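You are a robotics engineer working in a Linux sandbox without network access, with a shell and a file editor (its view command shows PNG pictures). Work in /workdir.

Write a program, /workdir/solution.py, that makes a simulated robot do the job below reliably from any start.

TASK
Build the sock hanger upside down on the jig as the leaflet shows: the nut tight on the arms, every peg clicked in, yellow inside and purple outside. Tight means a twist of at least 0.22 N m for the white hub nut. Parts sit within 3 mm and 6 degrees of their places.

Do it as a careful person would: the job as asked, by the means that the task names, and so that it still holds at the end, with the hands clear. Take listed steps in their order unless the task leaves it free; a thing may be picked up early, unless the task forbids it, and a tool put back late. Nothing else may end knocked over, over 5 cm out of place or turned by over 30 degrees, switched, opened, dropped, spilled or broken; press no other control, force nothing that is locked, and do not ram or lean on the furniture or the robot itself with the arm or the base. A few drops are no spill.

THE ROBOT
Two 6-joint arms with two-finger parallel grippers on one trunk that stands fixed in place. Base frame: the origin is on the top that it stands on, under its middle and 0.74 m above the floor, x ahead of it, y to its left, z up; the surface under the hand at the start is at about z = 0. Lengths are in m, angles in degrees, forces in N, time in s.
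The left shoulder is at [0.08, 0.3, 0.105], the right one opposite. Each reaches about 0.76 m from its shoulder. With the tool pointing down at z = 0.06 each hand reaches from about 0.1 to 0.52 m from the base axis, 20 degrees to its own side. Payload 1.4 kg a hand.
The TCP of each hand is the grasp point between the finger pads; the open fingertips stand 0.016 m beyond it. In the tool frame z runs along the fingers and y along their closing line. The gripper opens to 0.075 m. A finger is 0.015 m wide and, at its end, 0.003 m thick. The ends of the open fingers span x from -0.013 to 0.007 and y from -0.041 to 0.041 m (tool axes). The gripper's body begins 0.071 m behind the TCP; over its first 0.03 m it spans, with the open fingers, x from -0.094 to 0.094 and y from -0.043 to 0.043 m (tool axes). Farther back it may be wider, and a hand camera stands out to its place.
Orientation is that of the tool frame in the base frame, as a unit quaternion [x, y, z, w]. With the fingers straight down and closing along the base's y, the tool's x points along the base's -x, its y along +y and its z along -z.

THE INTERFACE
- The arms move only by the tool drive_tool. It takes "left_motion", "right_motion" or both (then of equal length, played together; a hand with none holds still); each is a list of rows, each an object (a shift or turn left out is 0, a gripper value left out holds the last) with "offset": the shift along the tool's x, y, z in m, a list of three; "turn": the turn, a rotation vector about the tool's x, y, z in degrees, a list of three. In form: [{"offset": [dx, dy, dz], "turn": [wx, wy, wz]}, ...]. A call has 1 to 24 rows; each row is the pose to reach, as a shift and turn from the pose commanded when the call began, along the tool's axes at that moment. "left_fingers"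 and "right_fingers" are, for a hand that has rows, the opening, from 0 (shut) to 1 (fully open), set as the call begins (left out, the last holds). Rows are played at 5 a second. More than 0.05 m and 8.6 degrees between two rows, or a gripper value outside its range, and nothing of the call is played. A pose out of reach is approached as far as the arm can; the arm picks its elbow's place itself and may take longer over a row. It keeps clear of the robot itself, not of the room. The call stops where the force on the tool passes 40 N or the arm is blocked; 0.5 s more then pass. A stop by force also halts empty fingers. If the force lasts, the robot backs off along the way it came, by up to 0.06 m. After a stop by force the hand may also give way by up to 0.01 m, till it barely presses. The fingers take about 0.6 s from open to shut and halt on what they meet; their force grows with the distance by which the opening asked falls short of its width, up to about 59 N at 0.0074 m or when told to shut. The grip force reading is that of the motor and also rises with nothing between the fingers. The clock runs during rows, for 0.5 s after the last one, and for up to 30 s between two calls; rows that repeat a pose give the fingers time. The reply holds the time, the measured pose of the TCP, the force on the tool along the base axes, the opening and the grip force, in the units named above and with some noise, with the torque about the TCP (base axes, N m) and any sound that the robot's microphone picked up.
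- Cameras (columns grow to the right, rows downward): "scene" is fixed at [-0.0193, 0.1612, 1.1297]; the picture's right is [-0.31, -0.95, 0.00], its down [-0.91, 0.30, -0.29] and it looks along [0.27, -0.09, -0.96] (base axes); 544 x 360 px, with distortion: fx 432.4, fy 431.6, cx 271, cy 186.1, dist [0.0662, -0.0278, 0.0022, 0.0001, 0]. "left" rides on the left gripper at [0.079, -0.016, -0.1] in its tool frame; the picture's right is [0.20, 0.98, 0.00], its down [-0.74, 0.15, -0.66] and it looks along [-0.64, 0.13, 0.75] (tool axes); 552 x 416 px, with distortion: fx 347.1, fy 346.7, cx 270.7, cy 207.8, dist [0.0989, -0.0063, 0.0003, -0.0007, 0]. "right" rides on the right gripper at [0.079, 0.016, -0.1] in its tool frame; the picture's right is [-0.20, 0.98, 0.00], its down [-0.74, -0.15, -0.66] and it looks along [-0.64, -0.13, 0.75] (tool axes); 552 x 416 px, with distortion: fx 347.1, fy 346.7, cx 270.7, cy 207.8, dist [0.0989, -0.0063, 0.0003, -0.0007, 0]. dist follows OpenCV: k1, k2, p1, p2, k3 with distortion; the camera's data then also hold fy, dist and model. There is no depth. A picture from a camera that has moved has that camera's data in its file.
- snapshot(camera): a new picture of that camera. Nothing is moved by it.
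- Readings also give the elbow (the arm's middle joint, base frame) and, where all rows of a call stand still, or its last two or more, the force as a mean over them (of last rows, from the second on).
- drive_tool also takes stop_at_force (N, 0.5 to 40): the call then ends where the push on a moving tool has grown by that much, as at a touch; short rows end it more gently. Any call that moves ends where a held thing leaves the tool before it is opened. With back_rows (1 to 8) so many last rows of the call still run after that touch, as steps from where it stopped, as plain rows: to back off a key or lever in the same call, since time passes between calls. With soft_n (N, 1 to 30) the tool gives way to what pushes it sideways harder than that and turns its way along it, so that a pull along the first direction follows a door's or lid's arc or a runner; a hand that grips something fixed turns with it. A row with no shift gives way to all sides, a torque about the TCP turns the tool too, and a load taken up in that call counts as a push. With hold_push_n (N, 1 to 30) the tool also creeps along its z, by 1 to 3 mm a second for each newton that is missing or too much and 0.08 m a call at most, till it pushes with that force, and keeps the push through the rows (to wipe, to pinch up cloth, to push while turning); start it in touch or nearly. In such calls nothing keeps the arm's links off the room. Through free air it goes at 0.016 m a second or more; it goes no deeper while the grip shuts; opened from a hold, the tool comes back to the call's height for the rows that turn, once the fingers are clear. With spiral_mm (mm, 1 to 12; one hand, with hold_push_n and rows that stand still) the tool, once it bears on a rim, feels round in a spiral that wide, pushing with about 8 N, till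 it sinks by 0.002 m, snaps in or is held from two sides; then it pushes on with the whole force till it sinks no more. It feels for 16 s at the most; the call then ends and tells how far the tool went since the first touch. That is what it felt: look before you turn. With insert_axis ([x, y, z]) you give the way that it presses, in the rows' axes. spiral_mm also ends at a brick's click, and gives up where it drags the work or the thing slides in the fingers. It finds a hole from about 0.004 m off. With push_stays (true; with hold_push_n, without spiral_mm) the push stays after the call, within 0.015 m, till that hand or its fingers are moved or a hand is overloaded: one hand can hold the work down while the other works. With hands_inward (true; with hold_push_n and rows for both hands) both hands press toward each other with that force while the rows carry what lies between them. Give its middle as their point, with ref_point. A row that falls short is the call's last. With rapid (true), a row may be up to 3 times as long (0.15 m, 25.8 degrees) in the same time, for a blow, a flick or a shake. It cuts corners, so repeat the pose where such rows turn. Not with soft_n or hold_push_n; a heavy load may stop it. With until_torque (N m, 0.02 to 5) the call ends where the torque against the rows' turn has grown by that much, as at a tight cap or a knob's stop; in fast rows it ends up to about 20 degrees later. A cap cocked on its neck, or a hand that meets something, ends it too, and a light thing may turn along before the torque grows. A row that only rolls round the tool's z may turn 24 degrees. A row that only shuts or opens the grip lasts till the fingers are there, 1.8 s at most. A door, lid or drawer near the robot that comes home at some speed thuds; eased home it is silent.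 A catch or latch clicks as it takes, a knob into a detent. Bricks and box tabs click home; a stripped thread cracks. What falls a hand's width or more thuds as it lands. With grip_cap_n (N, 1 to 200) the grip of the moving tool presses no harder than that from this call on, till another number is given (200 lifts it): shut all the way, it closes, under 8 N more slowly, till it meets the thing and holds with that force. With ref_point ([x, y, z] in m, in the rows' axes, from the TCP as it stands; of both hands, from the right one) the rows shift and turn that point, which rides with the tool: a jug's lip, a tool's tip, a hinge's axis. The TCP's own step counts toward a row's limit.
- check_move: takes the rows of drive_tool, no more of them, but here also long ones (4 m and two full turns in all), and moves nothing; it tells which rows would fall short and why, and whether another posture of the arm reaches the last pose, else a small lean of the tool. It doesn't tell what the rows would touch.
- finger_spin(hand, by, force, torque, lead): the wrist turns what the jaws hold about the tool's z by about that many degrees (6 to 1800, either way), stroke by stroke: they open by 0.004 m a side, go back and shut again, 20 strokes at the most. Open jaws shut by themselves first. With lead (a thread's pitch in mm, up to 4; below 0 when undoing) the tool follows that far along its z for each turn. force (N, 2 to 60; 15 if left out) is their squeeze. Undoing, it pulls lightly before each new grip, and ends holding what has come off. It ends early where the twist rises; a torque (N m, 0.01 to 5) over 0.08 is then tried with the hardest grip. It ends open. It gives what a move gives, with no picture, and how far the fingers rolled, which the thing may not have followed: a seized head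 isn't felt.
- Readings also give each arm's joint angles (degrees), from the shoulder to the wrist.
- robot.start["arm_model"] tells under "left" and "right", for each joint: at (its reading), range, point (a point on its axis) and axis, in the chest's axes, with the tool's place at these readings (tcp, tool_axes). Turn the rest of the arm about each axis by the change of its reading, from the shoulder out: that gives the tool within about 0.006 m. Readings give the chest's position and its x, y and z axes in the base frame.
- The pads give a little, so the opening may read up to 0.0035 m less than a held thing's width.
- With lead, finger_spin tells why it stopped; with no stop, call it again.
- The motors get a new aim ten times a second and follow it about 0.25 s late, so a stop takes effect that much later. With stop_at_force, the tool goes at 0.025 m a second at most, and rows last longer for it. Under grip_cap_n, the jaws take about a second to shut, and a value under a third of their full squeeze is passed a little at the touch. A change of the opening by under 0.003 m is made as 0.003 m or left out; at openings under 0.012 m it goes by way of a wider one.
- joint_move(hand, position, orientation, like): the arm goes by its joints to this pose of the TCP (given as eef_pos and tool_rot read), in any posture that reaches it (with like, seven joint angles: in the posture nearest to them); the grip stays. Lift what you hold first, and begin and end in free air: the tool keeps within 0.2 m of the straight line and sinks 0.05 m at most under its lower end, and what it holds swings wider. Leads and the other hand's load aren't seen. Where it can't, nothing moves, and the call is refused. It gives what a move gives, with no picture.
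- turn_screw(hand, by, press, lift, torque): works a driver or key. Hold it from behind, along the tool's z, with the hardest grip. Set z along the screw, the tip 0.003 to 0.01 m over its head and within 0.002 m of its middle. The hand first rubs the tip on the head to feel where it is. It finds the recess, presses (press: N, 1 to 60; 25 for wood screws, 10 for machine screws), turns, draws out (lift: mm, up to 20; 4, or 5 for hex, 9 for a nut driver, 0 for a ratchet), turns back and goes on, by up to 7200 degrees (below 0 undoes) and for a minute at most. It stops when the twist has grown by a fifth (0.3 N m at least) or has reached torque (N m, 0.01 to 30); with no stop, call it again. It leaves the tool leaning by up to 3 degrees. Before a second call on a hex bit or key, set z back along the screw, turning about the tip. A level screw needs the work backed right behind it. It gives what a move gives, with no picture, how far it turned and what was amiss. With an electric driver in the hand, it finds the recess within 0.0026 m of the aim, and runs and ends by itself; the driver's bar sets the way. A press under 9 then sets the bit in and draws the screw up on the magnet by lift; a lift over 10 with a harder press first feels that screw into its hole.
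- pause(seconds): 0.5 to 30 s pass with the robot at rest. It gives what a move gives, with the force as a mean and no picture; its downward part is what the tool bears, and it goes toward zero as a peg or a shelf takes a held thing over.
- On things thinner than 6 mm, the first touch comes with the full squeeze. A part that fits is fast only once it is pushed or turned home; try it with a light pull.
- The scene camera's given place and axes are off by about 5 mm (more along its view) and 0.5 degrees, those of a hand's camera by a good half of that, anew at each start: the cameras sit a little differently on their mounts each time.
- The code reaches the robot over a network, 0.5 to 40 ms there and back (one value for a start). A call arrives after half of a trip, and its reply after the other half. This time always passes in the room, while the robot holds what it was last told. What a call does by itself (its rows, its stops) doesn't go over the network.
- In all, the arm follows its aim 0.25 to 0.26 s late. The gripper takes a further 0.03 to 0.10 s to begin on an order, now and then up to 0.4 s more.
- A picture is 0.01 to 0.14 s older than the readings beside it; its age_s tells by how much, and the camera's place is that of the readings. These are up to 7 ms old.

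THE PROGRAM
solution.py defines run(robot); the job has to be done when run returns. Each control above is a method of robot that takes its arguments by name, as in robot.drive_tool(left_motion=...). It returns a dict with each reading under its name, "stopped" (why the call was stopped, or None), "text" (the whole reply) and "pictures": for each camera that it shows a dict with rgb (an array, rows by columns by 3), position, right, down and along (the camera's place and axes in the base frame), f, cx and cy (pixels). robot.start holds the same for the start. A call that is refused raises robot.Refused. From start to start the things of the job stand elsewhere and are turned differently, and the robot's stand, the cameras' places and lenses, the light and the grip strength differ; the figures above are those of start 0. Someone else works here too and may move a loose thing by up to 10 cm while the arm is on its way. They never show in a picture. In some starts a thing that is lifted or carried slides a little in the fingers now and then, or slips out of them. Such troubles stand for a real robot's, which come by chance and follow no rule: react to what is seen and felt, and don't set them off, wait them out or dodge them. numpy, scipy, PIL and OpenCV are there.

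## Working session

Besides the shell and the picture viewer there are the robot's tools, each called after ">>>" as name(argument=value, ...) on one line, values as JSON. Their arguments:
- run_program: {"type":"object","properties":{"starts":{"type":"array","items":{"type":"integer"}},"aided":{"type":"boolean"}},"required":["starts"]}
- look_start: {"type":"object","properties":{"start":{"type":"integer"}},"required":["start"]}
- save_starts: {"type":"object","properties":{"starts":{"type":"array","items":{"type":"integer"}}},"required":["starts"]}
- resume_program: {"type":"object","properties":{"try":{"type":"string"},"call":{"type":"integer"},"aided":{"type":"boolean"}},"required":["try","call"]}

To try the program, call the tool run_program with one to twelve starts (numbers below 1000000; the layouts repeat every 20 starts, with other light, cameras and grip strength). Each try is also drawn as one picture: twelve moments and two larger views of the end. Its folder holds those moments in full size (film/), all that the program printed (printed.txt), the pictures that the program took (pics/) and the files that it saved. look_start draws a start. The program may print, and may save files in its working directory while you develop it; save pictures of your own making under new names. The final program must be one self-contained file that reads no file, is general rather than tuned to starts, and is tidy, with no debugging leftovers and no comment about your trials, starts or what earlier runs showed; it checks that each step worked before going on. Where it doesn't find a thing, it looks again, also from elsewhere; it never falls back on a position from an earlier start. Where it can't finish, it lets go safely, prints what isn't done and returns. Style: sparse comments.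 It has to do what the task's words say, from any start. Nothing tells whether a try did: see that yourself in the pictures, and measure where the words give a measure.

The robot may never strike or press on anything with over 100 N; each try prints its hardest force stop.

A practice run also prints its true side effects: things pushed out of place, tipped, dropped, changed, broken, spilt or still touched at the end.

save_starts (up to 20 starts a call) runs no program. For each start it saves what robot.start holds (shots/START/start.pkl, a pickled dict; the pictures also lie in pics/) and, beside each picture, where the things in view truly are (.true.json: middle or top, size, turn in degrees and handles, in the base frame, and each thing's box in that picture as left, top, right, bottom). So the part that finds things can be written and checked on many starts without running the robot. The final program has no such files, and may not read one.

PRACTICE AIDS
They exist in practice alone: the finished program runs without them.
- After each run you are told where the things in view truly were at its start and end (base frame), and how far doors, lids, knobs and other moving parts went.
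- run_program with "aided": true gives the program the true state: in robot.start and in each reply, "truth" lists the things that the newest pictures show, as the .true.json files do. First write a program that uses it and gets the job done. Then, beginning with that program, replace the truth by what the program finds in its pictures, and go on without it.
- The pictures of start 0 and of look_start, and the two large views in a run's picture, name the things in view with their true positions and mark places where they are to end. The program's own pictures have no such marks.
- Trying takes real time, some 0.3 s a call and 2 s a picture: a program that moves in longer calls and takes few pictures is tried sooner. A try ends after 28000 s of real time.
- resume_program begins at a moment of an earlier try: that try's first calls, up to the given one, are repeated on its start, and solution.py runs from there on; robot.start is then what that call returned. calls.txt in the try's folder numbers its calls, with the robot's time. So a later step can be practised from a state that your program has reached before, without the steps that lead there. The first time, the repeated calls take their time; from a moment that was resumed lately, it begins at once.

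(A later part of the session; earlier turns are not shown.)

```bash
cd /workdir && cat src/look.py && sed -n 1,420p src/world.py
```

```text
# ------------------------------------------------------------ looking about

# Azimuth towards the middle, radius, height, lean and roll of the tool.
SWEEP = [(0, 0.24, 0.2, 25, 0), (35, 0.24, 0.2, 25, 0), (65, 0.24, 0.2, 25, 0),
         (65, 0.2, 0.16, 5, 20), (65, 0.18, 0.16, 3, -85), (35, 0.24, 0.16, 5, -30),
         (10, 0.24, 0.16, 5, 60), (-20, 0.24, 0.16, 5, 0), (-35, 0.24, 0.2, 25, 0),
         (-70, 0.22, 0.18, 15, 0), (-65, 0.18, 0.16, 3, 85)]


class Lookout:
    """Moves the hand cameras to where things can be found and measured."""

    def __init__(self, world, hands):
        self.world, self.hands, self.gazes = world, hands, []

    def survey(self):
        world = self.world
        views = [View(hand.robot.start["pictures"][hand.side], hand) for hand in self.hands]
        for hand in self.hands:
            hand.slide(shifted(spun(hand.pose, (0, 1, 0), -12, hand.pose[:3, 3]), (-0.03, 0, 0.05)))
            hand.resync()
        for offset in (0, 12, -12):
            for hand, (azimuth, radius, z, lean, roll) in itertools.product(self.hands, SWEEP):
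                yaw = -(azimuth + offset) * SIDE[hand.side]
                T = downward(hand.foot + radius * direction(yaw) + z * UP, yaw, lean)
                hand.travel(inverse(hand.side, T @ flat(0, 0, 0, roll * SIDE[hand.side]))[0],
                            NEARLY_SHUT)
                views.append(hand.picture())
            world.survey(sorted(views, key=lambda view: view.hand.side))
            DEV.pop('fits', None)  # DEV
            if world.jig.known and world.tray.known and world.leaflet.known:
                return
            views = views[:2]
        raise Setback("the jig, the tray or the leaflet was not found")

    def look(self, hand):
        view = hand.picture()
        self.world.update(view)
        note("look", view)  # DEV
        return view

    def viewpoints(self, hand, spot):
        """Tool poses that have the spot in view ahead of the fingertips, with their cost."""
        yaw = heading(spot - hand.foot)
        eye, ray = hand.camera.local[:3, 3], hand.camera.local[:3, :3] @ unit((0, -0.36, 1))
        turns = np.array([
            about(direction(yaw + 90), -lean) @ about(direction(yaw), sway)
            @ downward(spot, yaw + roll)[:3, :3] for lean in range(-30, 76, 15)
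            for sway in range(-40, 41, 20) for roll in (-100, -50, 0, 50, 100)])
        before = [gaze for aim, gaze in self.gazes[-6:] if np.linalg.norm(aim - spot) < 0.05]
        stale = sum(np.exp(-np.square(turns @ ray - gaze @ ray).sum(1) / 0.15)
                    + 0.6 * np.exp(-np.square(turns - gaze).sum((1, 2)) / 2) for gaze in before)
        lowest = 0.06 if self.world.hub.known and self.world.block.known else 0.125
        for distance in (0.2, 0.25, 0.31, 0.38, 0.46):
            tools = np.array([pose(R, spot - R @ (eye + distance * ray)) for R in turns])
            q, room = hand.solve(tools)
            costs = 10 * distance + stale + 2 * (turns @ ray)[:, 2]
            costs += span(q - hand.posture.joints)
            costs += 4 * np.linalg.norm(spot - hand.foot)
            for k in np.flatnonzero((room > 5) & (tools[:, 2, 3] > lowest)):
                yield costs[k], hand, tools[k]

    def look_at(self, spot, size, thing=None, hands=None):
        hands = hands or self.hands
        rooms = {hand: Room(hand) for hand in hands}
        others = [t for t in self.world.present() if t is not thing and t.parent not in hands]
        marks = spot + np.vstack([ring(0, 0, 0, 0.01, 4), ring(0, 0, 0, size, 8)])
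        options = sorted((option for hand in hands for option in self.viewpoints(hand, spot)),
                         key=lambda option: option[0])
        usable = []
        for cost, hand, T in options:
            if len(usable) > 2 and cost > min(option[0] for option in usable):
                break
            shown = hand.sees(T, marks) & ~screened((T @ hand.camera.local)[:3, 3], marks, others)
            if rooms[hand].pose_clearance(T) > 0.015:
                usable.append((cost + 6 * (1 - shown.mean()), hand, T))
        for _, hand, T in sorted(usable, key=lambda option: option[0])[:3]:
            self.gazes.append((spot, T[:3, :3]))
            with contextlib.suppress(Setback):
                hand.travel(T, None if hand.load else NEARLY_SHUT)
                return self.look(hand)
        return None

    def sight(self, thing, hands=None):
        """Measure a thing from close by."""
        for attempt in range(4):
            size = min(thing.kind.shape.radius, 0.035)
            view = self.look_at((thing.centre + thing.top) / 2, size, thing, hands)
            if not thing.known or view and thing.seen_in is view:
                return thing.known
            if attempt or not view:
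                hands = None
        return False

    def search(self, parts, looks):
        for _ in range(looks):
            if part := next((part for part in parts if not part.known), None):
                spot = self.world.likely_spot(part)
                part.sought += 1
                note("search", part, spot)  # DEV
                self.look_at(spot, part.kind.shape.radius + 0.015)

    def calibrate(self):
        """Show each hand a well-known thing from several sides."""
        world = self.world
        marks = [thing for thing in (*world.arms, *world.pegs) if thing.seen_in]
        for hand in self.hands:
            def handiness(mark):
                company = sum(np.linalg.norm(mark.centre - other.centre) < 0.15 for other in marks)
                return 0.02 * min(company, 4) - abs(np.linalg.norm(mark.centre - hand.foot) - 0.36)

            mark = max([*marks, world.jig], key=handiness)
            for _ in range(5):
                self.look_at(mark.top, 0.02, mark, [hand])


# ------------------------------------------------------- what is known where

Posture = namedtuple("Posture", "joints slack opening")

CAMERA_MOUNT = {
    "left": pose(rotation(np.radians((-34.36, -27.97, 74.7))), (0.079, -0.016, -0.1)),
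    "right": pose(rotation(np.radians((-29.4, -36.2, 96.85))), (0.079, 0.016, -0.1))}
DRIFT = np.array([0.045, 0.03, 0.02, 0.035, 0.05, 0.03])
USUAL_JOINTS = np.array([0.0, 26.0, 75.0, 80.0, 90.0, 0.0])
SPOTS = np.mgrid[-0.05:0.8:0.015, -0.9:0.9:0.015, 0:1].reshape(3, -1).T
LAYERS = np.array([0.014, 0.066])
SLIP = spread(3, 0.1, 3, 0.3, 8, 0.3)
SLIPS = [pose(about((0, 1, 0), turn), (x, 0, z)) for turn in (0, 15, -15, 35, -35)
         for x in (0, 0.008, -0.008) for z in (0, 0.008)]
ASKEW = spread(6, 6, 6, 12, 12, 12)
SWIVELS = [spun(flat(0, 0, z, 0), (0, 1, 0), way * turn, (0, 0, 0.008))
           for turn in range(30, 110, 12) for way in (1, -1) for z in (0, 0.008)]


class Setback(Exception):
    """A step did not work out."""


class Stale(Setback):
    """A plan no longer fits what is seen."""


class Belief:
    """One Kalman filter over the arms' geometry and the poses of all things."""

    def __init__(self):
        self.nodes, self.cov = [], np.zeros((0, 0))

    def enrol(self, node, size):
        self.nodes.append(node)
        self.cov = np.pad(self.cov, (0, size))
        return slice(len(self.cov) - size, len(self.cov))

    def reset(self, node, cov):
        self.cov[node.slot] = self.cov[:, node.slot] = 0
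        self.cov[node.slot, node.slot] = cov

    def relative(self, thing, camera):
        """Sensitivity and covariance of a thing's pose as a camera sees it."""
        H = adjoint(inv(thing.pose)) @ (thing.jacobian() - camera.jacobian())
        return H, H @ self.cov @ H.T + thing.kind.noise

    def update(self, H, cov, step, narrowed):
        gain = np.linalg.solve(cov, H @ self.cov).T
        self.cov -= gain @ (cov - narrowed) @ gain.T
        self.cov = (self.cov + self.cov.T) / 2
        change = gain @ step
        for node in self.nodes:
            if node.known:
                node.correct(change[node.slot])


class Node:
    """An uncertain pose that rides on its parent's."""

    def __init__(self, belief, size=6):
        self.belief, self.slot = belief, belief.enrol(self, size)
        self.parent = self.local = None

    @property
    def known(self):
        return self.local is not None

    @property
    def pose(self):
        if not self.known:
            raise Setback(f"the {self} is lost")
        return self.parent.pose @ self.local if self.parent else self.local

    def put(self, T, cov, axes=None, parent=None):
        self.parent, self.local = parent, inv(parent.pose) @ T if parent else T
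        self.belief.reset(self, 0)
        self.loosen(cov, axes)

    def hand_to(self, parent):
        """Let it ride on another parent from where it is."""
        T, cov = self.pose, self.belief.cov
        H = adjoint(inv(T)) @ (self.jacobian() - parent.jacobian())
        cov[self.slot] = H @ cov
        cov[:, self.slot] = cov @ H.T
        self.parent, self.local = parent, inv(parent.pose) @ T

    def loosen(self, cov, axes=None):
        A = np.eye(6) if axes is None else adjoint(inv(self.pose) @ axes)
        self.belief.cov[self.slot, self.slot] += A @ cov @ A.T

    def jacobian(self):
        J = self.parent.jacobian() if self.parent else np.zeros((6, len(self.belief.cov)))
        J[:, self.slot] = self.own_jacobian()
        return J

    def own_jacobian(self):
        return adjoint(self.pose)

    def correct(self, change):
        self.local = nudged(self.local, change)


class Thing(Node):
    def __init__(self, belief, kind, colour):
        super().__init__(belief)
        self.kind, self.colour = kind, colour
        self.edge_colour = colour if kind.marks is kind.shape else None
        self.seen_in = self.held_in = self.seat = self.last_place = None
        self.share = self.clearest = self.sought = 0

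    def __str__(self):
        return f"{self.colour} peg" if self.kind is PEG else self.kind.name

    @property
    def centre(self):
        return apply(self.pose, self.kind.shape.centre)

    @property
    def top(self):
        return np.append(self.centre[:2], apply(self.pose, self.kind.shape.corners)[:, 2].max())

    @property
    def loose(self):
        return self.known and not self.seat and not isinstance(self.parent, Linkage)

    def lay(self, T, shift, turn):
        """Take it to rest at T, give or take a shift (mm) and a turn on its support."""
        self.put(T, self.kind.play)
        self.loosen(spread(shift, shift, 0.1, 0.05, 0.05, turn), pose(None, self.centre))

    def relabel(self, twin):
        A, cov = adjoint(inv(twin)), self.belief.cov
        self.local = self.local @ twin
        cov[self.slot] = A @ cov[self.slot]
        cov[:, self.slot] = cov[:, self.slot] @ A.T

    def unsettle(self, shift):
        if isinstance(self.parent, Thing):
            return self.parent.unsettle(shift / 2)
        turn = math.degrees(shift / 1000 / self.kind.shape.radius)
        free = 1.0 if self.parent or self.kind is HUB else 0.1
        self.loosen(spread(shift, shift, free * shift, free * turn, free * turn, turn),
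                    pose(None, self.centre))

    def forget(self):
        self.parent = self.local = self.seen_in = self.seat = None
        self.clearest = 0.0


class Linkage(Node):
    """An arm's true tool pose: each joint has an offset, a sag, a backlash and a drift."""

    def __init__(self, belief, side):
        super().__init__(belief, 24)
        self.side, self.foot = side, np.array([0.06, 0.3 * SIDE[side], 0.0])
        self.parent, self.camera = Node(belief), Node(belief)
        self.parent.local = spun(flat(0.002, 0, 0, 0), (0, 1, 0), -0.9, self.foot + 0.064 * UP)
        self.camera.parent, self.camera.local = self, CAMERA_MOUNT[side]
        tool, points, axes = chain(side, USUAL_JOINTS)
        self.recentring = -twists(points - tool[:3, 3], axes)[:3] * (0, 0, 0, 1, 0.8, 0.8)
        self.errors = np.zeros((4, 6))
        self.errors[0, 1:3], self.errors[2, 0] = 0.25, 0.09
        self.errors[1] = 0, 0.05, 0, 0.5, 1.27, 0
        self.parts = [Thing(belief, kind, "black") for kind in (*FINGERS, RAIL)]
        self.posture = self.load = self.other = None
        self.doubt()

    def doubt(self, share=1.0):
        """Give up all, or a share, of the trust in what has been learned about the arm."""
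        if share == 1:
            for node in (self, self.parent, self.camera):
                self.belief.reset(node, 0)
        offset, sag = (0.6, 0.5, 0.5, 2, 1.6, 2.7), (0, 0.02, 0.02, 0.12, 0.2, 0.2)
        deviations = share * np.r_[offset, sag, 0.04, [0.02] * 5, DRIFT]
        self.belief.cov[self.slot, self.slot] += np.diag(deviations ** 2)
        self.parent.loosen(share ** 2 * spread(4, 3, 2, 0.2, 0.4, 0), pose(None, self.foot))
        self.camera.loosen(share ** 2 * spread(2.7, 2.7, 4, 0.2, 0.2, 0.2))

    def read(self, reply):
        q = np.delete(reply[f"{self.side}_joint angles"], 2)
        tool, points, axes = chain(self.side, q)
        J = twists(points - tool[:3, 3], axes)[:3] * 1000
        miss = (reply[f"{self.side}_eef_pos"] - tool[:3, 3]) * 1000
        q = q + J.T @ np.linalg.solve(J @ J.T + 4 * np.eye(3), miss)
        slack = self.slack_at(q) if self.posture else np.zeros(6)
        self.take(Posture(q, slack, reply[f"{self.side}_gripper_width"]))

    def slack_at(self, q):
        return np.clip(self.posture.slack - (q - self.posture.joints) / 0.17, -1, 1)

    def drift_kept(self, q):
        return np.exp(-abs(q - self.posture.joints) / 3)

    def bias_at(self, q):
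        causes = np.ones(6), gravity_torques(self.side, q), self.slack_at(q), self.drift_kept(q)
        return (self.errors * causes).sum(0)

    def take(self, posture):
        if self.posture:
            kept = self.drift_kept(posture.joints)
            drift = np.arange(self.slot.stop - 6, self.slot.stop)
            self.errors[3] *= kept
            self.belief.cov[drift] *= kept[:, None]
            self.belief.cov[:, drift] *= kept
            self.belief.cov[drift, drift] += (1 - kept ** 2) * DRIFT ** 2
        self.posture = posture
        self.causes = np.array([np.ones(6), gravity_torques(self.side, posture.joints),
                                posture.slack, np.ones(6)])
        for part, s in zip(self.parts, (0.5, -0.5, 0)):
            part.parent, part.local = self, pose(None, (0, s * posture.opening, 0))
        self.correct(np.zeros(24))

    def correct(self, change):
        self.errors += change.reshape(4, 6)
        self.bias = (self.errors * self.causes).sum(0)
        tool, *self.joint_axes = chain(self.side, self.posture.joints + self.bias)
        self.local = shifted(tool, self.recentring @ self.errors[0])

    def links(self, q):
        """The tool's pose, and the centres of spheres that cover the arm."""
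        tool, (_, shoulder, elbow, nod, wrist, _), axes = chain(self.side, q + self.bias)
        crook = elbow + 0.06 * about(axes[2], -76.2) @ unit(nod - elbow)
        centres = [*np.linspace(shoulder, elbow, 6), *np.linspace(crook, nod, 4),
                   wrist - 0.062 * axes[4]]
        return self.base @ tool, apply(self.base, centres)

    @property
    def base(self):
        return self.parent.pose @ pose(None, self.recentring @ self.errors[0])

    def own_jacobian(self):
        J = np.tile(twists(*self.joint_axes), 4) * self.causes.ravel()
        J[:3, :6] += self.recentring
        return adjoint(self.parent.pose) @ J


def screened(eye, pts, things):
    blocked = np.zeros(len(pts), bool)
    for thing in things:
        back = inv(thing.pose)
        blocked |= thing.kind.shape.blocks(apply(back, eye), apply(back, pts))
    return blocked


def replayed(views):
    """Each view in turn, with its arm's model set back to the posture it had then."""
    for view in views:
        now = view.hand.posture
        view.hand.take(view.posture)
        yield view
        view.hand.take(now)
        view.shed()


class World:
    """Finds the things in the hand cameras' pictures and keeps track of them."""

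    def __init__(self, belief):
        self.belief, self.rng = belief, np.random.default_rng(0)
        self.jig, self.block = Thing(belief, JIG, "slot"), Thing(belief, BLOCK, "slot")
        self.tray, self.leaflet = Thing(belief, TRAY, "pegs"), Thing(belief, LEAFLET, "white")
        self.hub, self.nut = Thing(belief, HUB, "white"), Thing(belief, NUT, "white")
        self.arms = [Thing(belief, ARM, "teal") for _ in range(6)]
        self.pegs = [Thing(belief, PEG, colour) for colour in PEG_HOLES for _ in range(6)]
        self.parts = [self.hub, self.nut, *self.arms, *self.pegs]
        self.things = [self.jig, *self.arms, self.block, self.hub, self.nut, *self.pegs,
                       self.tray, self.leaflet]
        self.former_places = []
        self.traces = {t.colour: np.zeros((2, len(LAYERS), len(SPOTS))) for t in self.things}

    def present(self):
        return [thing for thing in self.things if thing.known]

    def axes(self):
        """The jig's place, with x across the slot and away from the robot."""
        axes = self.jig.pose @ flat(0, 0, 0, 90)
        return axes @ flat(0, 0, 0, 0 if axes[:2, 0] @ (axes[:2, 3] + (0.3, 0)) > 0 else 180)

    def wall(self):
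        """The place of the wall behind the leaflet."""
        axes = self.axes()
        corners = apply(inv(axes) @ self.leaflet.pose, LEAFLET.shape.corners)
        return axes @ flat(corners[:, 0].max(), 0, 0, 0)

    def support(self, pts):
        """Height of the top under each point."""
        height = np.zeros(np.shape(pts)[:-1])
        for stand in (self.jig, self.block, self.tray):
            top = stand.kind.shape.high
            if stand.known:
                over = (abs(apply(inv(stand.pose), pts)) < top)[..., :2].all(-1)
                height = np.maximum(height, top[2] * over)
        return height[()]

    def on_table(self, spots):
        """Whether spots lie on the stretch of table that the robot and the things mark out."""
        back = inv(self.axes())
        marks = apply(back, [0 * UP, *self.former_places, *(t.centre for t in self.present())])
        x, y, _ = apply(back, spots).T
        return (x > marks[0, 0] + 0.02) & (abs(y - y.clip(*np.sort(marks[:, 1])[[0, -1]])) < 0.02)

    def sunk(self, part):
        """How far a part has to be lifted to come free of what it stands in."""
        upright = part.kind in (HUB, PEG) and part.pose[2, 2] > 0.9
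        if part.parent is self.hub:
            return 0.009 if part.kind is ARM else 0.014
        return -part.kind.shape.low[2] if upright else 0.0

    def off_hole(self, spot):
        holes = apply(self.tray.pose, np.divide(TRAY_HOLES, 1000))
        return np.linalg.norm((holes - spot)[:, :2], axis=1).min()

    def free_holes(self):
        pegs = [apply(inv(self.tray.pose), peg.centre) for peg in self.pegs if peg.known]
        return [hole for hole in TRAY_HOLES
                if np.linalg.norm(1000 * np.array(pegs) - hole - 15 * UP, axis=1).min() > 35]

    def hidden(self, view, skip, pts):
        others = [other for other in view.hand.parts + self.present() if other is not skip]
        return screened(view.camera[:3, 3], pts, others)

    def edges(self, view, thing, T):
        """The thing's edge samples that the view would show if it were at T."""
        shape, eye = thing.kind.shape, apply(inv(T), view.camera[:3, 3])
        index, contour, lands = shape.outline(eye)
        points, tangents = shape.points[index], shape.tangents[index]
        uv, ahead = view.project(apply(T, [points, points + tangents]))
        length = np.linalg.norm(ahead - uv, axis=1) * (points[:, 2] > thing.kind.fitted_above)
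        use = np.flatnonzero(shape.rank[index] < length / (3 if thing.edge_colour else 5))
        use = use[~shape.blocks(eye, points[use])]
        total = max(len(use), 1)
        use = use[view.lookup(view.inside, uv[use])]
        use = use[~self.hidden(view, thing, apply(T, points[use]))]
        return Edges(points[use], tangents[use], lands[use], contour[use], shape.rim[index[use]],
                     len(use) / total)

    def refine(self, view, thing, prior, cov, start, reach):
        for width in ([reach, 3] if reach > 5 else [reach]):
            edges = self.edges(view, thing, start)
            if len(edges.points) < 20:
                return None, edges.share
            fit = view.fit(edges, thing.edge_colour, prior, cov, start, width)
            start = fit.pose
        return fit, edges.share

    def patch(self, view, thing, centre, reach, mask=None):
        mask = view.colours[thing.colour] if mask is None else mask
        return Patch(view, mask, centre, thing.kind.marks.radius, reach,
                     functools.partial(self.hidden, view, thing))

    def track(self, view, thing, least_share=0.25):
        """Update a thing from a view: True if it is there, False if not, None if unclear."""
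        T, kind = thing.pose, thing.kind
        probes = kind.shape.probes[::7]
        uv = view.project(apply(T, probes))
        shown = view.lookup(view.inside, uv)
        far = np.linalg.norm(thing.centre - view.camera[:3, 3]) > 0.3 + 5 * kind.shape.radius
        if far or shown.mean() < 0.6 * least_share:
            return None
        H, cov = self.belief.relative(thing, view.hand.camera)
        moves = [view.project(apply(nudged(T, d), probes[shown])) - uv[shown]
                 for d in np.linalg.cholesky(cov).T]
        doubt = min(2.5 * math.sqrt(np.square(moves).sum((0, 2)).mean()) + 1.5, 60)
        start, reach = T, doubt
        if kind is TRAY and doubt > 6 or (
                kind is PEG and doubt > 0.018 * view.pixels_per_metre(thing.centre)
                and isinstance(thing.parent, Thing)):
            return None
        if doubt > 9 and kind not in (*FINGERS, LEAFLET):
            patch = self.patch(view, thing, apply(T, kind.marks.centre), doubt)
            _, moved, share, cover = patch.match(kind.marks, T)
            if share > 0.6 and cover > 0.6:
                start, reach = moved, 6 + doubt / 5
            elif doubt > 18:
                return False if share > 0.8 and thing.edge_colour else None
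        fit, share = self.refine(view, thing, T, cov, start, reach)
        if fit is None or share < least_share:
            return None
        surprise = fit.step @ np.linalg.solve(cov, fit.step)
        note("fit", view, thing, fit, share, doubt, surprise)  # DEV
        if fit.score < kind.score * (0.75 + 0.25 * ramp(doubt, 3, 10)):
            return False if share > 0.7 else None
        if surprise > 30:
            thing.unsettle(1.0)
            view.hand.doubt(0.03)
            return None
        self.belief.update(H, cov, fit.step, fit.cov)
        thing.seen_in, thing.share = view, share
        return True

    def holes_show(self, view, arm, T):
        """From -1 to 1: whether the picture has dark spots spaced like the holes of an arm at T."""
        along = np.add.outer(np.add.outer((0, -6, 6), (0, *PEG_HOLES.values())), np.arange(-9, 10))
        pts = apply(T, np.divide([(x, 0, ARM_HEIGHT) for x in along.flat], 1000))
        uv = view.project(pts)
        shown = view.lookup(view.inside & ~view.gripper, uv) & ~self.hidden(view, arm, pts)
        hole, *beside = view.lookup(view.image[..., 1], uv).reshape(along.shape)
        dark = ramp(hole / np.minimum(*beside), 0.95, 0.85)
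        return ((0.25, 0.5, 0.25) @ ((2 * dark - 1) * shown.reshape(along.shape).all(0))).max()

    def check_ends(self, view, arm):
        """Swap an arm's ends where the spacing of its holes shows it to lie the other way round."""
        swap = ARM.twins[0]
        if self.holes_show(view, arm, arm.pose @ swap) > self.holes_show(view, arm, arm.pose) + 0.4:
            note("swapped", arm)  # DEV
            arm.relabel(swap)
            arm.loosen(spread(5, 1, 0, 0, 0, 1))
            self.track(view, arm)

    def identify(self, view, thing):
        """Switch to a look-alike pose of the thing where that explains more of the view."""
        cov = self.belief.relative(thing, view.hand.camera)[1]
        twins, merits = [np.eye(4), *thing.kind.twins], []
        stands = [s for s in (self.jig, self.block) if s.known and thing.kind is HUB
                  and thing.pose[2, 2] > 0.9 and gap(s.pose, thing.pose)[0] < 0.1]
        for twin in twins:
            T, A = thing.pose @ twin, adjoint(inv(twin))
```

```bash
cd /workdir && sed -n 420,771p src/world.py; cat dev/off.py; cat dev/sv.py; cat dev/hubdrill.sh; cat dev/mk.sh; cat dev/final.sh
```

```text
            T, A = thing.pose @ twin, adjoint(inv(twin))
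            fit, _ = self.refine(view, thing, T, A @ cov @ A.T, T, 4)
            bonus = 0.05 * T[2, 2]
            if fit and thing.kind is ARM and T[2, 2] > 0.9:
                bonus += 0.4 * self.holes_show(view, thing, fit.pose)
            merit = fit.count * (fit.score - 0.45 + bonus) if fit else 0.0
            merits.append(merit + sum(50 * abs(s.pose[:3, 0] @ T[:3, 0]) for s in stands))
        merits[0] += 0.5
        thing.relabel(twins[np.argmax(merits)])

    def observe(self, view):
        for thing in self.present() * 2:
            if thing.known and thing.seen_in is not view and self.track(view, thing):
                clear = thing.share ** 2 * view.pixels_per_metre(thing.centre)
                needed = 0.7 if thing.kind is ARM and thing.pose[2, 2] < 0.9 else 1.1
                if thing.kind.twins and not thing.parent and clear > needed * thing.clearest:
                    thing.clearest = max(clear, thing.clearest)
                    self.identify(view, thing)
                if thing.kind is ARM and thing.loose and thing.pose[2, 2] > 0.9:
                    self.check_ends(view, thing)
                if thing.loose and self._doubled(thing):
                    note("doubled", thing)  # DEV
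                    thing.forget()

    def _doubled(self, thing):
        """Whether a thing has been mistaken for another of its kind."""
        others = [t for t in self.present() if t.kind is thing.kind and t is not thing]
        return any(t.kind.shape.distance(apply(inv(t.pose), [thing.centre]))[0] < 0.0005
                   for t in others)

    def cover(self, view, thing):
        """Share of a thing's expected silhouette that has its colour, if that can be seen."""
        uv = np.argwhere(view.silhouette([thing], 0))[::7, ::-1]
        if len(uv) < 25 or np.linalg.norm(thing.centre - view.camera[:3, 3]) > 0.4:
            return None
        depth = apply(inv(view.camera), thing.centre)[2] + 0.5 * thing.kind.shape.radius
        rays = np.column_stack([(uv - view.middle) / view.focal, np.ones(len(uv))])
        pts, floor = apply(view.camera, rays * depth), self.support(thing.centre) + 0.003
        pts = np.where(pts[:, 2:] < floor, view.ground(uv, floor), pts)
        shown = view.lookup(view.inside, uv) & ~self.hidden(view, thing, pts)
        shown &= view.lookup(view.colours["black"], uv) < 0.5
        framed = view.lookup(view.inside, view.project(apply(thing.pose, thing.kind.shape.probes)))
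        if depth < 0.05 or shown.mean() < 0.6 or framed.mean() < 0.5:
            return None
        return view.lookup(view.colours[thing.colour], uv[shown]).mean()

    def check_slip(self, view, part):
        """Start afresh on a held part's pose where another one explains the view better."""
        T, tool = part.pose, view.hand.pose
        earlier, part.held_in = part.held_in, view
        if earlier and view.repeats(earlier, part):
            return
        note("changed", bool(earlier))  # DEV
        cov, A = self.belief.relative(part, view.hand.camera)[1], adjoint(inv(T) @ tool)
        stay, _ = self.refine(view, part, T, cov, T, 7)
        if stay is None or self.obscured(view.hand, tool) > 0.3:
            part.held_in = earlier
            return
        best = stay._replace(score=stay.score + 0.09)
        astray = stay.score < 0.3 * part.kind.score
        roll = spread(0, 0, 0, 0, 0, 12 * (astray and part.kind is HUB))
        for slip, reach in itertools.product(SLIPS + SWIVELS if astray else SLIPS, (7, 20)):
            for yaw in (0, 20, -20) if roll.any() else (0,):
                start = tool @ slip @ part.local @ flat(0, 0, 0, yaw)
                fit, _ = self.refine(view, part, start, cov + A @ SLIP @ A.T + roll, start, reach)
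                if fit and fit.score > best.score and fit.count > (0.6 - astray / 5) * stay.count:
                    best = fit
            if reach > 7 and best.score > 1.1 * part.kind.score:
                break
        moved = differ(best.pose, stay.pose, 0.001, 1.5)
        if moved and best.score > (0.6 if astray else 0.85) * part.kind.score:
            note("slip", stay.score, best.score, gap(best.pose, T))  # DEV
            part.local = inv(tool) @ best.pose
            part.loosen((A @ SLIP @ A.T + roll) / 4)

    def touch(self, part, holder, rise):
        """A held part was felt to be higher than thought: it lies nearer to the camera."""
        eye = apply(inv(part.pose), part.parent.camera.pose[:3, 3])
        doubt = np.r_[0.005 * unit(eye), 0, 0, 0]
        part.loosen(np.outer(doubt, doubt) + spread(0, 0, 0, 1, 1, 0))
        H, cov = self.belief.relative(part, holder)
        gain = cov[2] / (cov[2, 2] + 0.0002 ** 2)
        self.belief.update(H, cov, gain * rise, cov - np.outer(gain, cov[2]))
        note("touch", rise)  # DEV

    def obscured(self, hand, tool):
        """Share of a hand's load that other things would hide from its camera."""
        pts = apply(tool @ hand.load.local, hand.load.kind.shape.probes[::3])
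        eye = (tool @ hand.camera.local)[:3, 3]
        others = [thing for thing in self.present() if thing is not hand.load]
        return np.average(screened(eye, pts, others), weights=np.square(pts - eye).sum(1) ** -2)

    def update(self, view):
        """Take in a new view: measure what is known, drop what has gone, find what is missing."""
        for part in self.parts:
            if part.parent is view.hand:
                self.check_slip(view, part)
        self.observe(view)
        for part in self.parts:
            if part.known and part.seen_in is not view and part.loose:
                cover = self.cover(view, part)
                if cover is not None and cover < 0.25:
                    note("gone", part, cover)  # DEV
                    self.lose(part)
        self.discover(view, [*self.parts, self.block])
        if self.hub.loose and self.sunk(self.hub) and not self.block.known:
            self.locate_block([view])
        view.shed()

    def discover(self, view, things):
        """Try the missing ones of these things on the blobs that nothing known explains."""
        for colour in dict.fromkeys(thing.colour for thing in things if not thing.known):
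            alike = [t for t in self.present() if t.edge_colour == colour]
            coloured = view.colours[colour] * view.inside
            mask = coloured * ~view.silhouette(alike, 3)
            if colour == "white" and self.jig.known and self.leaflet.known:
                mask *= apply(inv(self.wall()), view.ground(np.indices(view.size).T, 0))[..., 0] < 0
            solid = cv2.morphologyEx(np.uint8(mask > 0.5), cv2.MORPH_OPEN, np.ones((3, 3)))
            count, labels = cv2.connectedComponents(cv2.dilate(solid, np.ones((5, 5))))
            areas = np.bincount(labels[solid > 0], minlength=count)
            hints = np.zeros(mask.shape)
            for label in [k for k in np.argsort(-areas)[:12] if areas[k] > 30]:
                blob = (labels == label) * mask
                missing = {t.kind: t for t in things if t.colour == colour and not t.known}
                guesses = [(*match, thing) for thing in missing.values() for match in
                           self._guess(view, thing, thing.kind.rests, blob, coloured - mask)]
                if not missing or self._explain(view, guesses, blob.sum()):
                    continue
                hint = view.on_wood(labels == label) if guesses else -1
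                if not any(self._explain_askew(view, thing, blob, coloured - mask)
                           for thing in missing.values() if hint > 0.5 and thing.sought > 5):
                    hints[labels == label] = hint
            spots = self.spots().reshape(-1, 3)
            uv = view.project(spots)
            shown = view.lookup(view.inside & ~view.gripper, uv)
            shown[shown] = ~self.hidden(view, None, spots[shown])
            weight = shown * (0.06 / np.square(spots - view.camera[:3, 3]).sum(1)).clip(0, 1)
            self.traces[colour] += np.reshape([weight * view.lookup(hints, uv), weight],
                                              self.traces[colour].shape)

    def spots(self):
        return SPOTS + UP * (self.support(SPOTS) + LAYERS[:, None])[..., None]

    def lose(self, part):
        if part.known:
            part.last_place, part.sought = part.centre, 0
            part.forget()
            near = np.linalg.norm((SPOTS - part.last_place)[:, :2], axis=1) < 0.3
            self.traces[part.colour][..., near] = 0

    def likely_spot(self, part):
        """Where to look for a part: at unexplained colour, else where nobody has looked yet."""
        origin = self.jig.centre if part.last_place is None else part.last_place
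        reach = 0.35 if part.last_place is None else 0.1
        prior = 0.12 / (1 + np.square((SPOTS - origin)[:, :2] / reach).sum(1))
        layers = 2 if part is self.hub else 1
        hits, looks = self.traces[part.colour][:, :layers]
        chance, spots = (hits + prior) / (looks + 0.4), self.spots()[:layers]
        chance[1:] -= 0.3 + 10 * self.support(SPOTS)
        for thing in self.present():
            if thing.colour == part.colour and thing in self.parts:
                chance *= thing.kind.shape.distance(apply(inv(thing.pose), spots[0])) > 0.02
        chance *= ramp(STAND.distance(spots[0]), 0.005, 0.03) * ramp(SPOTS[:, 0], -0.1, 0.1)
        chance *= np.hypot(SPOTS[:, 0] - 0.06, abs(SPOTS[:, 1]) - 0.3) < 0.78
        chance *= abs(apply(inv(self.axes()), SPOTS)[:, 0] + 0.05) < 0.41
        if self.leaflet.known:
            x, y, _ = apply(inv(self.leaflet.pose), SPOTS).T
            chance *= (x < -0.01) | (abs(y) > 0.23)
        spot = spots.reshape(-1, 3)[chance.argmax()]
        near = np.exp(-np.square((spots - spot) / 0.06).sum(2))
        looks += near * (0.5 + 0.5 * looks)
        return spot

    def _best_guess(self, view, guesses, area, play=0.0):
        guesses = [g for g in guesses if g[0] > 0.25 * area and g[2] > 0.75 and g[3] > 0.7]
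        guesses.sort(key=lambda guess: -guess[0])
        best = 0.0, None, None, None
        for gain, T, _, _, thing in guesses[:min(6 + len(guesses) // 10, 30)]:
            thing.lay(T, 5, 5)
            cov = self.belief.relative(thing, view.hand.camera)[1] + play
            fit, _ = self.refine(view, thing, T, cov, T, 8 if thing.edge_colour else 20)
            thing.forget()
            if fit and (merit := fit.score / thing.kind.score + gain / area) > best[0]:
                best = merit, thing, T, fit.pose
        return best

    def _explain_askew(self, view, part, blob, claimed):
        """Try a part in any attitude, as it may have come to lean on something."""
        rests = itertools.starmap(part.kind.resting, self.rng.uniform((26, 0), (180, 360), (50, 2)))
        guesses = [(*match, part) for match in self._guess(view, part, rests, blob, claimed)]
        merit, _, _, fitted = self._best_guess(view, guesses, blob.sum(), ASKEW)
        note("askew", part, merit)  # DEV
        if merit > 1.9:
            part.lay(fitted, 2, 2)
            self.identify(view, part)
            part.lay(part.pose, 30, 6)
            part.loosen(ASKEW)
            if self._unlikely(view, part) or not self.track(view, part, 0.55):
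                part.forget()
        return part.known

    def _explain(self, view, guesses, area):
        _, thing, T, fitted = self._best_guess(view, guesses, area)
        if thing is None:
            return False
        centre, goal = (apply(U, thing.kind.marks.centre) for U in (T, fitted))
        axis = 2 if math.hypot(*T[:2, 2]) > 0.5 else 0
        T = spun(T, UP, heading(fitted[:3, axis]) - heading(T[:3, axis]), centre)
        if thing.kind is HUB:
            T = T @ flat(0, 0, 0, heading(T[:3, :3].T @ fitted[:3, 0]))
        thing.lay(shifted(T, view.ground(view.project(goal), centre[2]) - centre), 2, 2)
        self.identify(view, thing)
        thing.lay(thing.pose, 30, 6)
        least_share = 0.3 if thing is self.jig else 0.55
        if not self._unlikely(view, thing) and self.track(view, thing, least_share):
            note("found", view, thing)  # DEV
            return True
        thing.forget()
        return False

    def _unlikely(self, view, thing):
        if thing.kind is PEG and self.sunk(thing) and self.off_hole(thing.centre) > 0.005:
            return True
        reach = 0.04 if thing.kind is ARM else 0.008
        return any(other is not thing and other.kind is thing.kind and other.seen_in is not view
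                   and np.linalg.norm(other.centre - thing.centre) < reach
                   for other in self.present())

    def _guess(self, view, thing, rests, blob, claimed):
        uv, area = np.argwhere(blob > 0.5).mean(0)[::-1], blob.sum()
        kind, floor = thing.kind, 0.0
        if thing in self.parts:
            floor = next(top for top in (JIG_TOP / 1000, TRAY_TOP / 1000, 0.0)
                         if not top or self.support(view.ground(uv, top + 0.01)) == top)
        patches = {}
        for rest in rests:
            standing = kind in (HUB, PEG) and rest[2, 2] > 0.9
            holder = max(floor, BLOCK_TOP / 1000) if kind is HUB else TRAY_TOP / 1000
            rest = shifted(rest, UP * (holder if standing else floor))
            height = round(apply(rest, kind.marks.centre)[2], 3)
            spot = view.ground(uv, height)
            size = area / (kind.marks.radius * view.pixels_per_metre(spot)) ** 2
            if not (0.02 < size < 4 and np.linalg.norm(spot - view.hand.foot) < 0.85):
                continue
            if standing and kind is PEG and self.off_hole(spot) > 0.012:
                continue
            if height not in patches:
                reach = 0.45 * kind.marks.radius * view.pixels_per_metre(spot)
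                patches[height] = self.patch(view, thing, spot, reach, blob + claimed / 2)
            round_one = kind is NUT and abs(rest[2, 2]) > 0.9
            step = 360 if round_one else 15 if thing.colour == "white" else 6
            for yaw in range(0, kind.period, step):
                yield patches[height].match(kind.marks, flat(*spot[:2], 0, yaw) @ rest)

    def locate_tray(self, views):
        """Search for the tray's pattern of pegs, and tell the colour in each hole."""
        cell = 0.005
        grid = np.moveaxis(np.mgrid[-0.1:0.8:cell, -0.8:0.8:cell, 0.045:0.061:0.015], 0, -1)
        yellow = purple = looks = 0.0
        for view in replayed(views):
            uv = view.project(grid)
            weight = view.lookup(view.inside & ~view.gripper, uv)
            weight = weight / np.square(grid - view.camera[:3, 3]).sum(-1)
            yellow += (view.lookup(view.colours["yellow"], uv) * weight).sum(-1)
            purple += (view.lookup(view.colours["purple"], uv) * weight).sum(-1)
            looks += weight.sum(-1)
        shade = cv2.GaussianBlur((yellow - purple) / (looks + 10), (0, 0), 1)
        best = (0.15, None, None)
        for yaw in range(0, 180, 2):
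            holes = np.round(apply(flat(0, 0, 0, yaw), TRAY_HOLES)[:, :2] / 1000 / cell).astype(int)
            score = np.mean([np.roll(abs(shade), -hole, (0, 1)) for hole in holes], axis=0)
            at = np.unravel_index(score.argmax(), score.shape)
            if score[at] > best[0]:
                best = score[at], flat(*grid[at][0, :2], 0, yaw), (holes + at) % shade.shape
        note("tray", best[0])  # DEV
        if best[1] is not None:
            self.tray.lay(best[1], 5, 2)
            for peg, k in zip(self.pegs, np.argsort(-shade[tuple(best[2].T)])):
                self.stand_in_tray(peg, k)

    def stand_in_tray(self, peg, k):
        hole = self.tray.pose @ pose(None, np.divide(TRAY_HOLES[k], 1000))
        peg.put(hole, spread(0.3, 0.3, 0.1, 0.7, 0.7, 3), parent=self.tray)

    def locate_leaflet(self, views):
        """Search behind the jig for the sheet, which is cooler in tone than all around it."""
        def border(x0, x1, y0, y1, out):
            loop = oblong(x0 - out, x1 + out, y0 - out, y1 + out, 0)
            return np.concatenate(np.linspace(loop, np.roll(loop, -1, 0), 7)[1:-1])

        pairs = [np.concatenate([border(*LEAFLET_SHEET, out), border(*LEAFLET_SQUARE, -out)])
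                 for out in (-6, 9)]
        axes = self.axes()
        poses = np.array([axes @ flat(x, y, 0, yaw) for x in np.arange(0.13, 0.31, 0.008)
                          for y in np.arange(-0.24, 0.245, 0.01) for yaw in range(-15, 16, 3)])
        pts = apply_each(poses, apply(LEAFLET_FACE, pairs)[:, None] / 1000)
        score = np.zeros(len(poses))
        for view in replayed(views):
            if view.lookup(view.inside, view.project(pts[0, ::50])).mean() > 0.2:
                usable = view.inside & ~view.gripper & ~view.silhouette([self.jig], 2)
                for some in np.array_split(np.arange(len(poses)), 20):
                    uv = view.project(pts[:, some])
                    paper, beside = view.lookup(view.warmth, uv)
                    contrast = np.clip(beside - paper, -0.15, 0.15) * (paper < 0.1)
                    score[some] += (contrast * view.lookup(usable, uv).all(0)).sum(1)
        note("leaflet", score.max(), np.percentile(score, 99))  # DEV
        if score.max() > 2:
            self.leaflet.lay(poses[score.argmax()], 5, 1.5)

    def locate_block(self, views):
        """Search for the block under a standing hub, which hides its slot."""
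        best = (BLOCK.score, None)
        for view in replayed(views):
            if not self.track(view, self.hub, 0.7):
                continue
            for yaw, (x, y) in itertools.product((0, 60, 120), [(0, 0)] + [
                    (x, y) for x in np.linspace(-0.045, 0.045, 7) for y in (-0.037, 0.037)]):
                T = flat(*self.hub.pose[:2, 3], 0, heading(self.hub.pose[:3, 0]) + yaw)
                T = T @ flat(x, y, 0, 0)
                fit, share = self.refine(view, self.block, T, spread(6, 6, 0.5, 0.2, 0.2, 4), T, 12)
                if fit and share > 0.3 and fit.score > best[0]:
                    best = fit.score, flat(*fit.pose[:2, 3], 0, heading(fit.pose[:3, 0]))
        if best[1] is not None:
            self.block.lay(best[1], 2, 2)
            self.hub.clearest = 0.0

    def digest(self, views, wanted):
        """Calibrate the arms afresh from a set of views, and map the table."""
        for hand in {view.hand for view in views}:
            hand.doubt()
        for thing in self.present():
            if thing in wanted:
                thing.forget()
                self.traces[thing.colour] *= 0
            elif not thing.parent:
                thing.lay(thing.pose, 4, 1.5)
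        for view in replayed(views):
            if view.posture.opening > 0.03:
                for finger in view.hand.parts[:2]:
                    self.track(view, finger)
            self.observe(view)
            self.discover(view, wanted)

    def survey(self, views):
        self.digest(views, [*self.arms, self.jig, self.block])
        self.locate_tray(views)
        if self.jig.known:
            self.locate_leaflet(views)
        self.digest(views, [*self.arms, self.hub, self.nut])
        if self.hub.known and self.hub.pose[2, 2] > 0.9 and not self.block.known:
            self.locate_block(views)
        self.digest(views, [])
# offline helpers on the real sources
from common import *
import json
NOTES=[]
def note(*a): NOTES.append(a)
DEV={}
load_src([n for n in 'kin shape models vision world motion plan look task'.split() if os.path.exists(f'/workdir/src/{n}.py')],globals())
def draw(w,view,scale=1.0,things=None):
    im=cv2.resize(np.uint8(view.image.clip(0,255))[...,::-1],None,fx=scale,fy=scale,interpolation=cv2.INTER_CUBIC)
    for t in (things or w.present()+view.hand.parts[:2]):
        e=w.edges(view,t,t.pose)
        for u in view.project(apply(t.pose,e.points)): cv2.circle(im,tuple((((u+.5)*scale-.5)*16).astype(int).tolist()),13,(0,0,255),-1,cv2.LINE_AA,4)
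    return im
def truths(L):
    tr={}
    for e in L:
        for t in (e.get('truth') or e['r'].get('truth') or []): tr[(t['name'],tuple(t['centre']))]=t
    return list(tr.values())
def load_views(path,tags=None):
    L=pickle.load(open(path,'rb')); b=Belief(); H={h:Linkage(b,h) for h in SIDE}; w=World(b); H['left'].other,H['right'].other=H['right'],H['left']; views=[]; NOTES.clear()
    for e in L:
        for h in H: H[h].read(e['r'])
        if e['kind']=='start': views+=[View(e['r']['pictures'][h],H[h]) for h in H]
        if e['kind']=='snap' and (not tags or e['tag'] in tags): views.append(View(e['pic'],H[e['h']]))
    views.sort(key=lambda v:v.hand.side); return L,H,w,views
def table_frame(st):
    tr=json.load(open(f'/workdir/shots/{st%20}/pics/000_scene.true.json'))['things']
    p0=[t for t in tr if 'yellow' in t['name']][0]; c=p0['centre'][:2] if st%20!=5 else (.177,-.14)
    return flat(*c,0,p0['yaw']+90)@flat(0.048,-0.075,0,0)
def shownotes(views,start=0,skip=()):
    last=None
    for n in NOTES[start:]:
        if n[0] in('fit','found') and str(n[2])[-3:] not in skip:
            if n[1] is not last: print('\n',views.index(n[1]),end=': '); last=n[1]
            print(f"{str(n[2])[:3]} {n[3].score*100:.0f} r{n[5]:.0f} x{n[6]:.0f}" if n[0]=='fit' else 'NEW',end='|')
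    print()
def rundir(a):
    a=str(a)
    return sorted(glob.glob(f'/workdir/runs/*{a.split(":")[0]}_start{a.split(":")[1]}' if ':' in a else f'/workdir/runs/*_start{a}'))[-1]
def loadlog(a): return pickle.load(open(rundir(a)+'/log.pkl','rb'))
class FakeRobot:
    Refused=KeyError
    def __init__(s,r): s.start=r
def unpack(p): return dict(p,rgb=cv2.imdecode(p['rgb'],1))
def restore(L,k):
    """world, hand and view as they were after snapshot k"""
    e=L[k]; side=e['kw']['camera']; r=next(x['r'] for x in L[k::-1] if 'r' in x and 'clock' in x['r'] and side+'_eef_pos' in x['r'])
    w=World(Belief()); H=[Hand(FakeRobot(r),w,s) for s in SIDE]; H[0].other,H[1].other=H[1],H[0]; h=H[side=='right']; st=e.get('state')
    if st:
        w.belief.cov*=1e-4
        if 'hands' in st:
            for g,(er,pl,cl) in zip(H,st['hands']): g.errors=er.copy(); g.parent.local=pl; g.camera.local=cl; g.correct(np.zeros(24))
        h.parent.local=st['tool']@inv(h.local); h.camera.local=inv(st['tool'])@st['cam']
        for i,T in st['things'].items(): w.things[i].put(T,spread(.5,.5,.5,.5,.5,.5))
        if h.posture.opening>.005 and r[side+'_grip_force']>3: h.load=min((p for p in w.parts if p.known),key=lambda p:np.linalg.norm(p.centre-h.pose[:3,3])); h.load.hand_to(h)
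    return w,h,View(unpack(e['r']['pictures'][side]),h)
def synth(st):
    """world of a layout from the truth and the offline survey"""
    D=pickle.load(open(f'/workdir/worlds/{st}.pkl','rb')); r=pickle.load(open(f'/workdir/shots/{st}/start.pkl','rb'))
    w=World(Belief()); H=[Hand(FakeRobot(r),w,s) for s in SIDE]; H[0].other,H[1].other=H[1],H[0]; B=table_frame(st)
    for k,T in D['things'].items(): w.things[k].put(T,spread(.5,.5,.5,.5,.5,.5))
    w.block.lay(B@flat(.17,.07,0,-90),1,1)
    tr=json.load(open(f'/workdir/shots/{st}/pics/000_scene.true.json'))['things']+D['truth']; A={}
    for t in tr:
        if t['name']=='hanger arm': A.setdefault((t['yaw'],round(t['centre'][0]*4),round(t['centre'][1]*4)),t)
        if 'nut' in t['name']: w.nut.lay(flat(*t['centre'][:2],0,0),1,1)
    for t in A.values():
        m=[a for a in w.arms if not a.known]
        if m and all(np.linalg.norm(a.centre-t['centre'])>.03 and abs(wrap(heading(a.pose[:3,0])-t['yaw']))>1.5 for a in w.arms if a.known): m[0].lay(flat(*t['centre'][:2],0,t['yaw'])@ARM.rests[0],1,1)
    t=[t for t in tr if t['name']=='hanger hub'][0]
    if not w.hub.known or st==13:
        R=HUB.rests[0 if t['centre'][2]<.035 else 2]; w.hub.lay(flat(*t['centre'][:2],0,t['yaw'])@R,1,1)
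    return w,H
def topmap(w,s=700,extra=()):
    im=np.full((int(1.0*s),int(1.3*s),3),255,np.uint8); px=lambda p:np.int32(np.stack([(.75-p[...,1])*s,(.92-p[...,0])*s],-1))
    for y in (-.3,.3):
        for r in (.042,.4,.5,.6,.7): cv2.circle(im,px(np.array([.06,y])).tolist(),int(r*s),(200,200,200),1)
    for sh,T in [(t.kind.shape,t.pose) for t in w.present()]+list(extra):
        for so in sh.solids: cv2.polylines(im,[cv2.convexHull(px(apply(T,so.reshape(-1,3))))],True,(0,0,0),1)
    return im
def builder(L,k):
    """the Builder as dumped after call k"""
    import zlib; src=open('/workdir/dev/rec.py').read(); g=dict(globals(),zlib=zlib); exec(src[src.index('def undump'):src.index('RESUME = ')],g)
    r=next(x['r'] for x in L[k::-1] if 'r' in x and 'left_eef_pos' in x['r']); b=Builder(FakeRobot(r)); g['undump'](b,L[k]['dump']); return b
def scatter(panels,bad,size=520):
    ims=[]
    for name,x,y in panels:
        im=np.full((size,size,3),255,np.uint8); f=lambda v,a:20+(v-a.min())/(np.ptp(a)+1e-9)*(size-40)
        for u,v,b in zip(f(x,x),size-f(y,y),bad): cv2.circle(im,(int(u),int(v)),3,(0,0,255) if b else (0,160,0),-1)
        cv2.putText(im,f'{name} x {x.min():.0f}..{x.max():.0f} y {y.min():.0f}..{y.max():.0f}',(5,14),0,.5,(0,0,0),1); cv2.rectangle(im,(0,0),(size-1,size-1),0,1); ims.append(im)
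    cv2.imwrite('/workdir/v/a.png',np.hstack(ims))
# sv.py run k|a-b ... [raw] [z=x0,y0,x1,y1] [c=cols] [s=scale]: overlays of snapshots
from off import *
A=sys.argv[1:]; O=dict(a.split('=') for a in A if '=' in a); ims=[]; L=loadlog(A[0]); ks=[]
for a in A[1:]:
    if a[0]=='@': L=loadlog(a[1:])
    elif a[0].isdigit(): lo,hi=(a.split('-')*2)[:2]; ks+=[(L,k) for k in range(int(lo),min(int(hi)+1,len(L))) if L[k]['call']=='snapshot']
z=[int(x) for x in O.get('z','0,0,552,416').split(',')]; c=int(O.get('c',min(len(ks),3 if len(ks)<7 else 4 if len(ks)<17 else 5))); s=float(O.get('s',min(1650/c,900)/(z[2]-z[0])))
for L,k in ks:
    w,h,v=restore(L,k)
    im=draw(w,v,s,h.parts[2:] if 'raw' in A else None)[int(z[1]*s):int(z[3]*s),int(z[0]*s):int(z[2]*s)].copy()
    ims.append(cv2.putText(im,f'{k}{h.side[0]}',(5,22),0,.7,(0,255,255),2))
mos(ims,'/workdir/v/a.png',c)
cd /workdir; bash dev/mk.sh src/task.py dev/x_hub.py; sed -i "s/^DROPS = None/DROPS = dict(hub=.75)/; s/DEV.setdefault('drops', 0) < 4/DEV.setdefault('drops', 0) < 2/; s/^CAP = 4000/CAP = 1100/" solution.py
#!/bin/bash
# mk.sh [extra files]: dev build
cd /workdir; cat src/{kin,shape,models,vision,world,motion,plan,look}.py "$@" dev/rec.py > solution.py; python3 -B -c "import solution"
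#!/bin/bash
cd /workdir; cat src/{kin,shape,models,vision,world,motion,plan,look,task}.py | grep -v '# DEV$' > solution.py; python3 -B -c "import solution"; python3 -B dev/lint.py; md5sum solution.py
```

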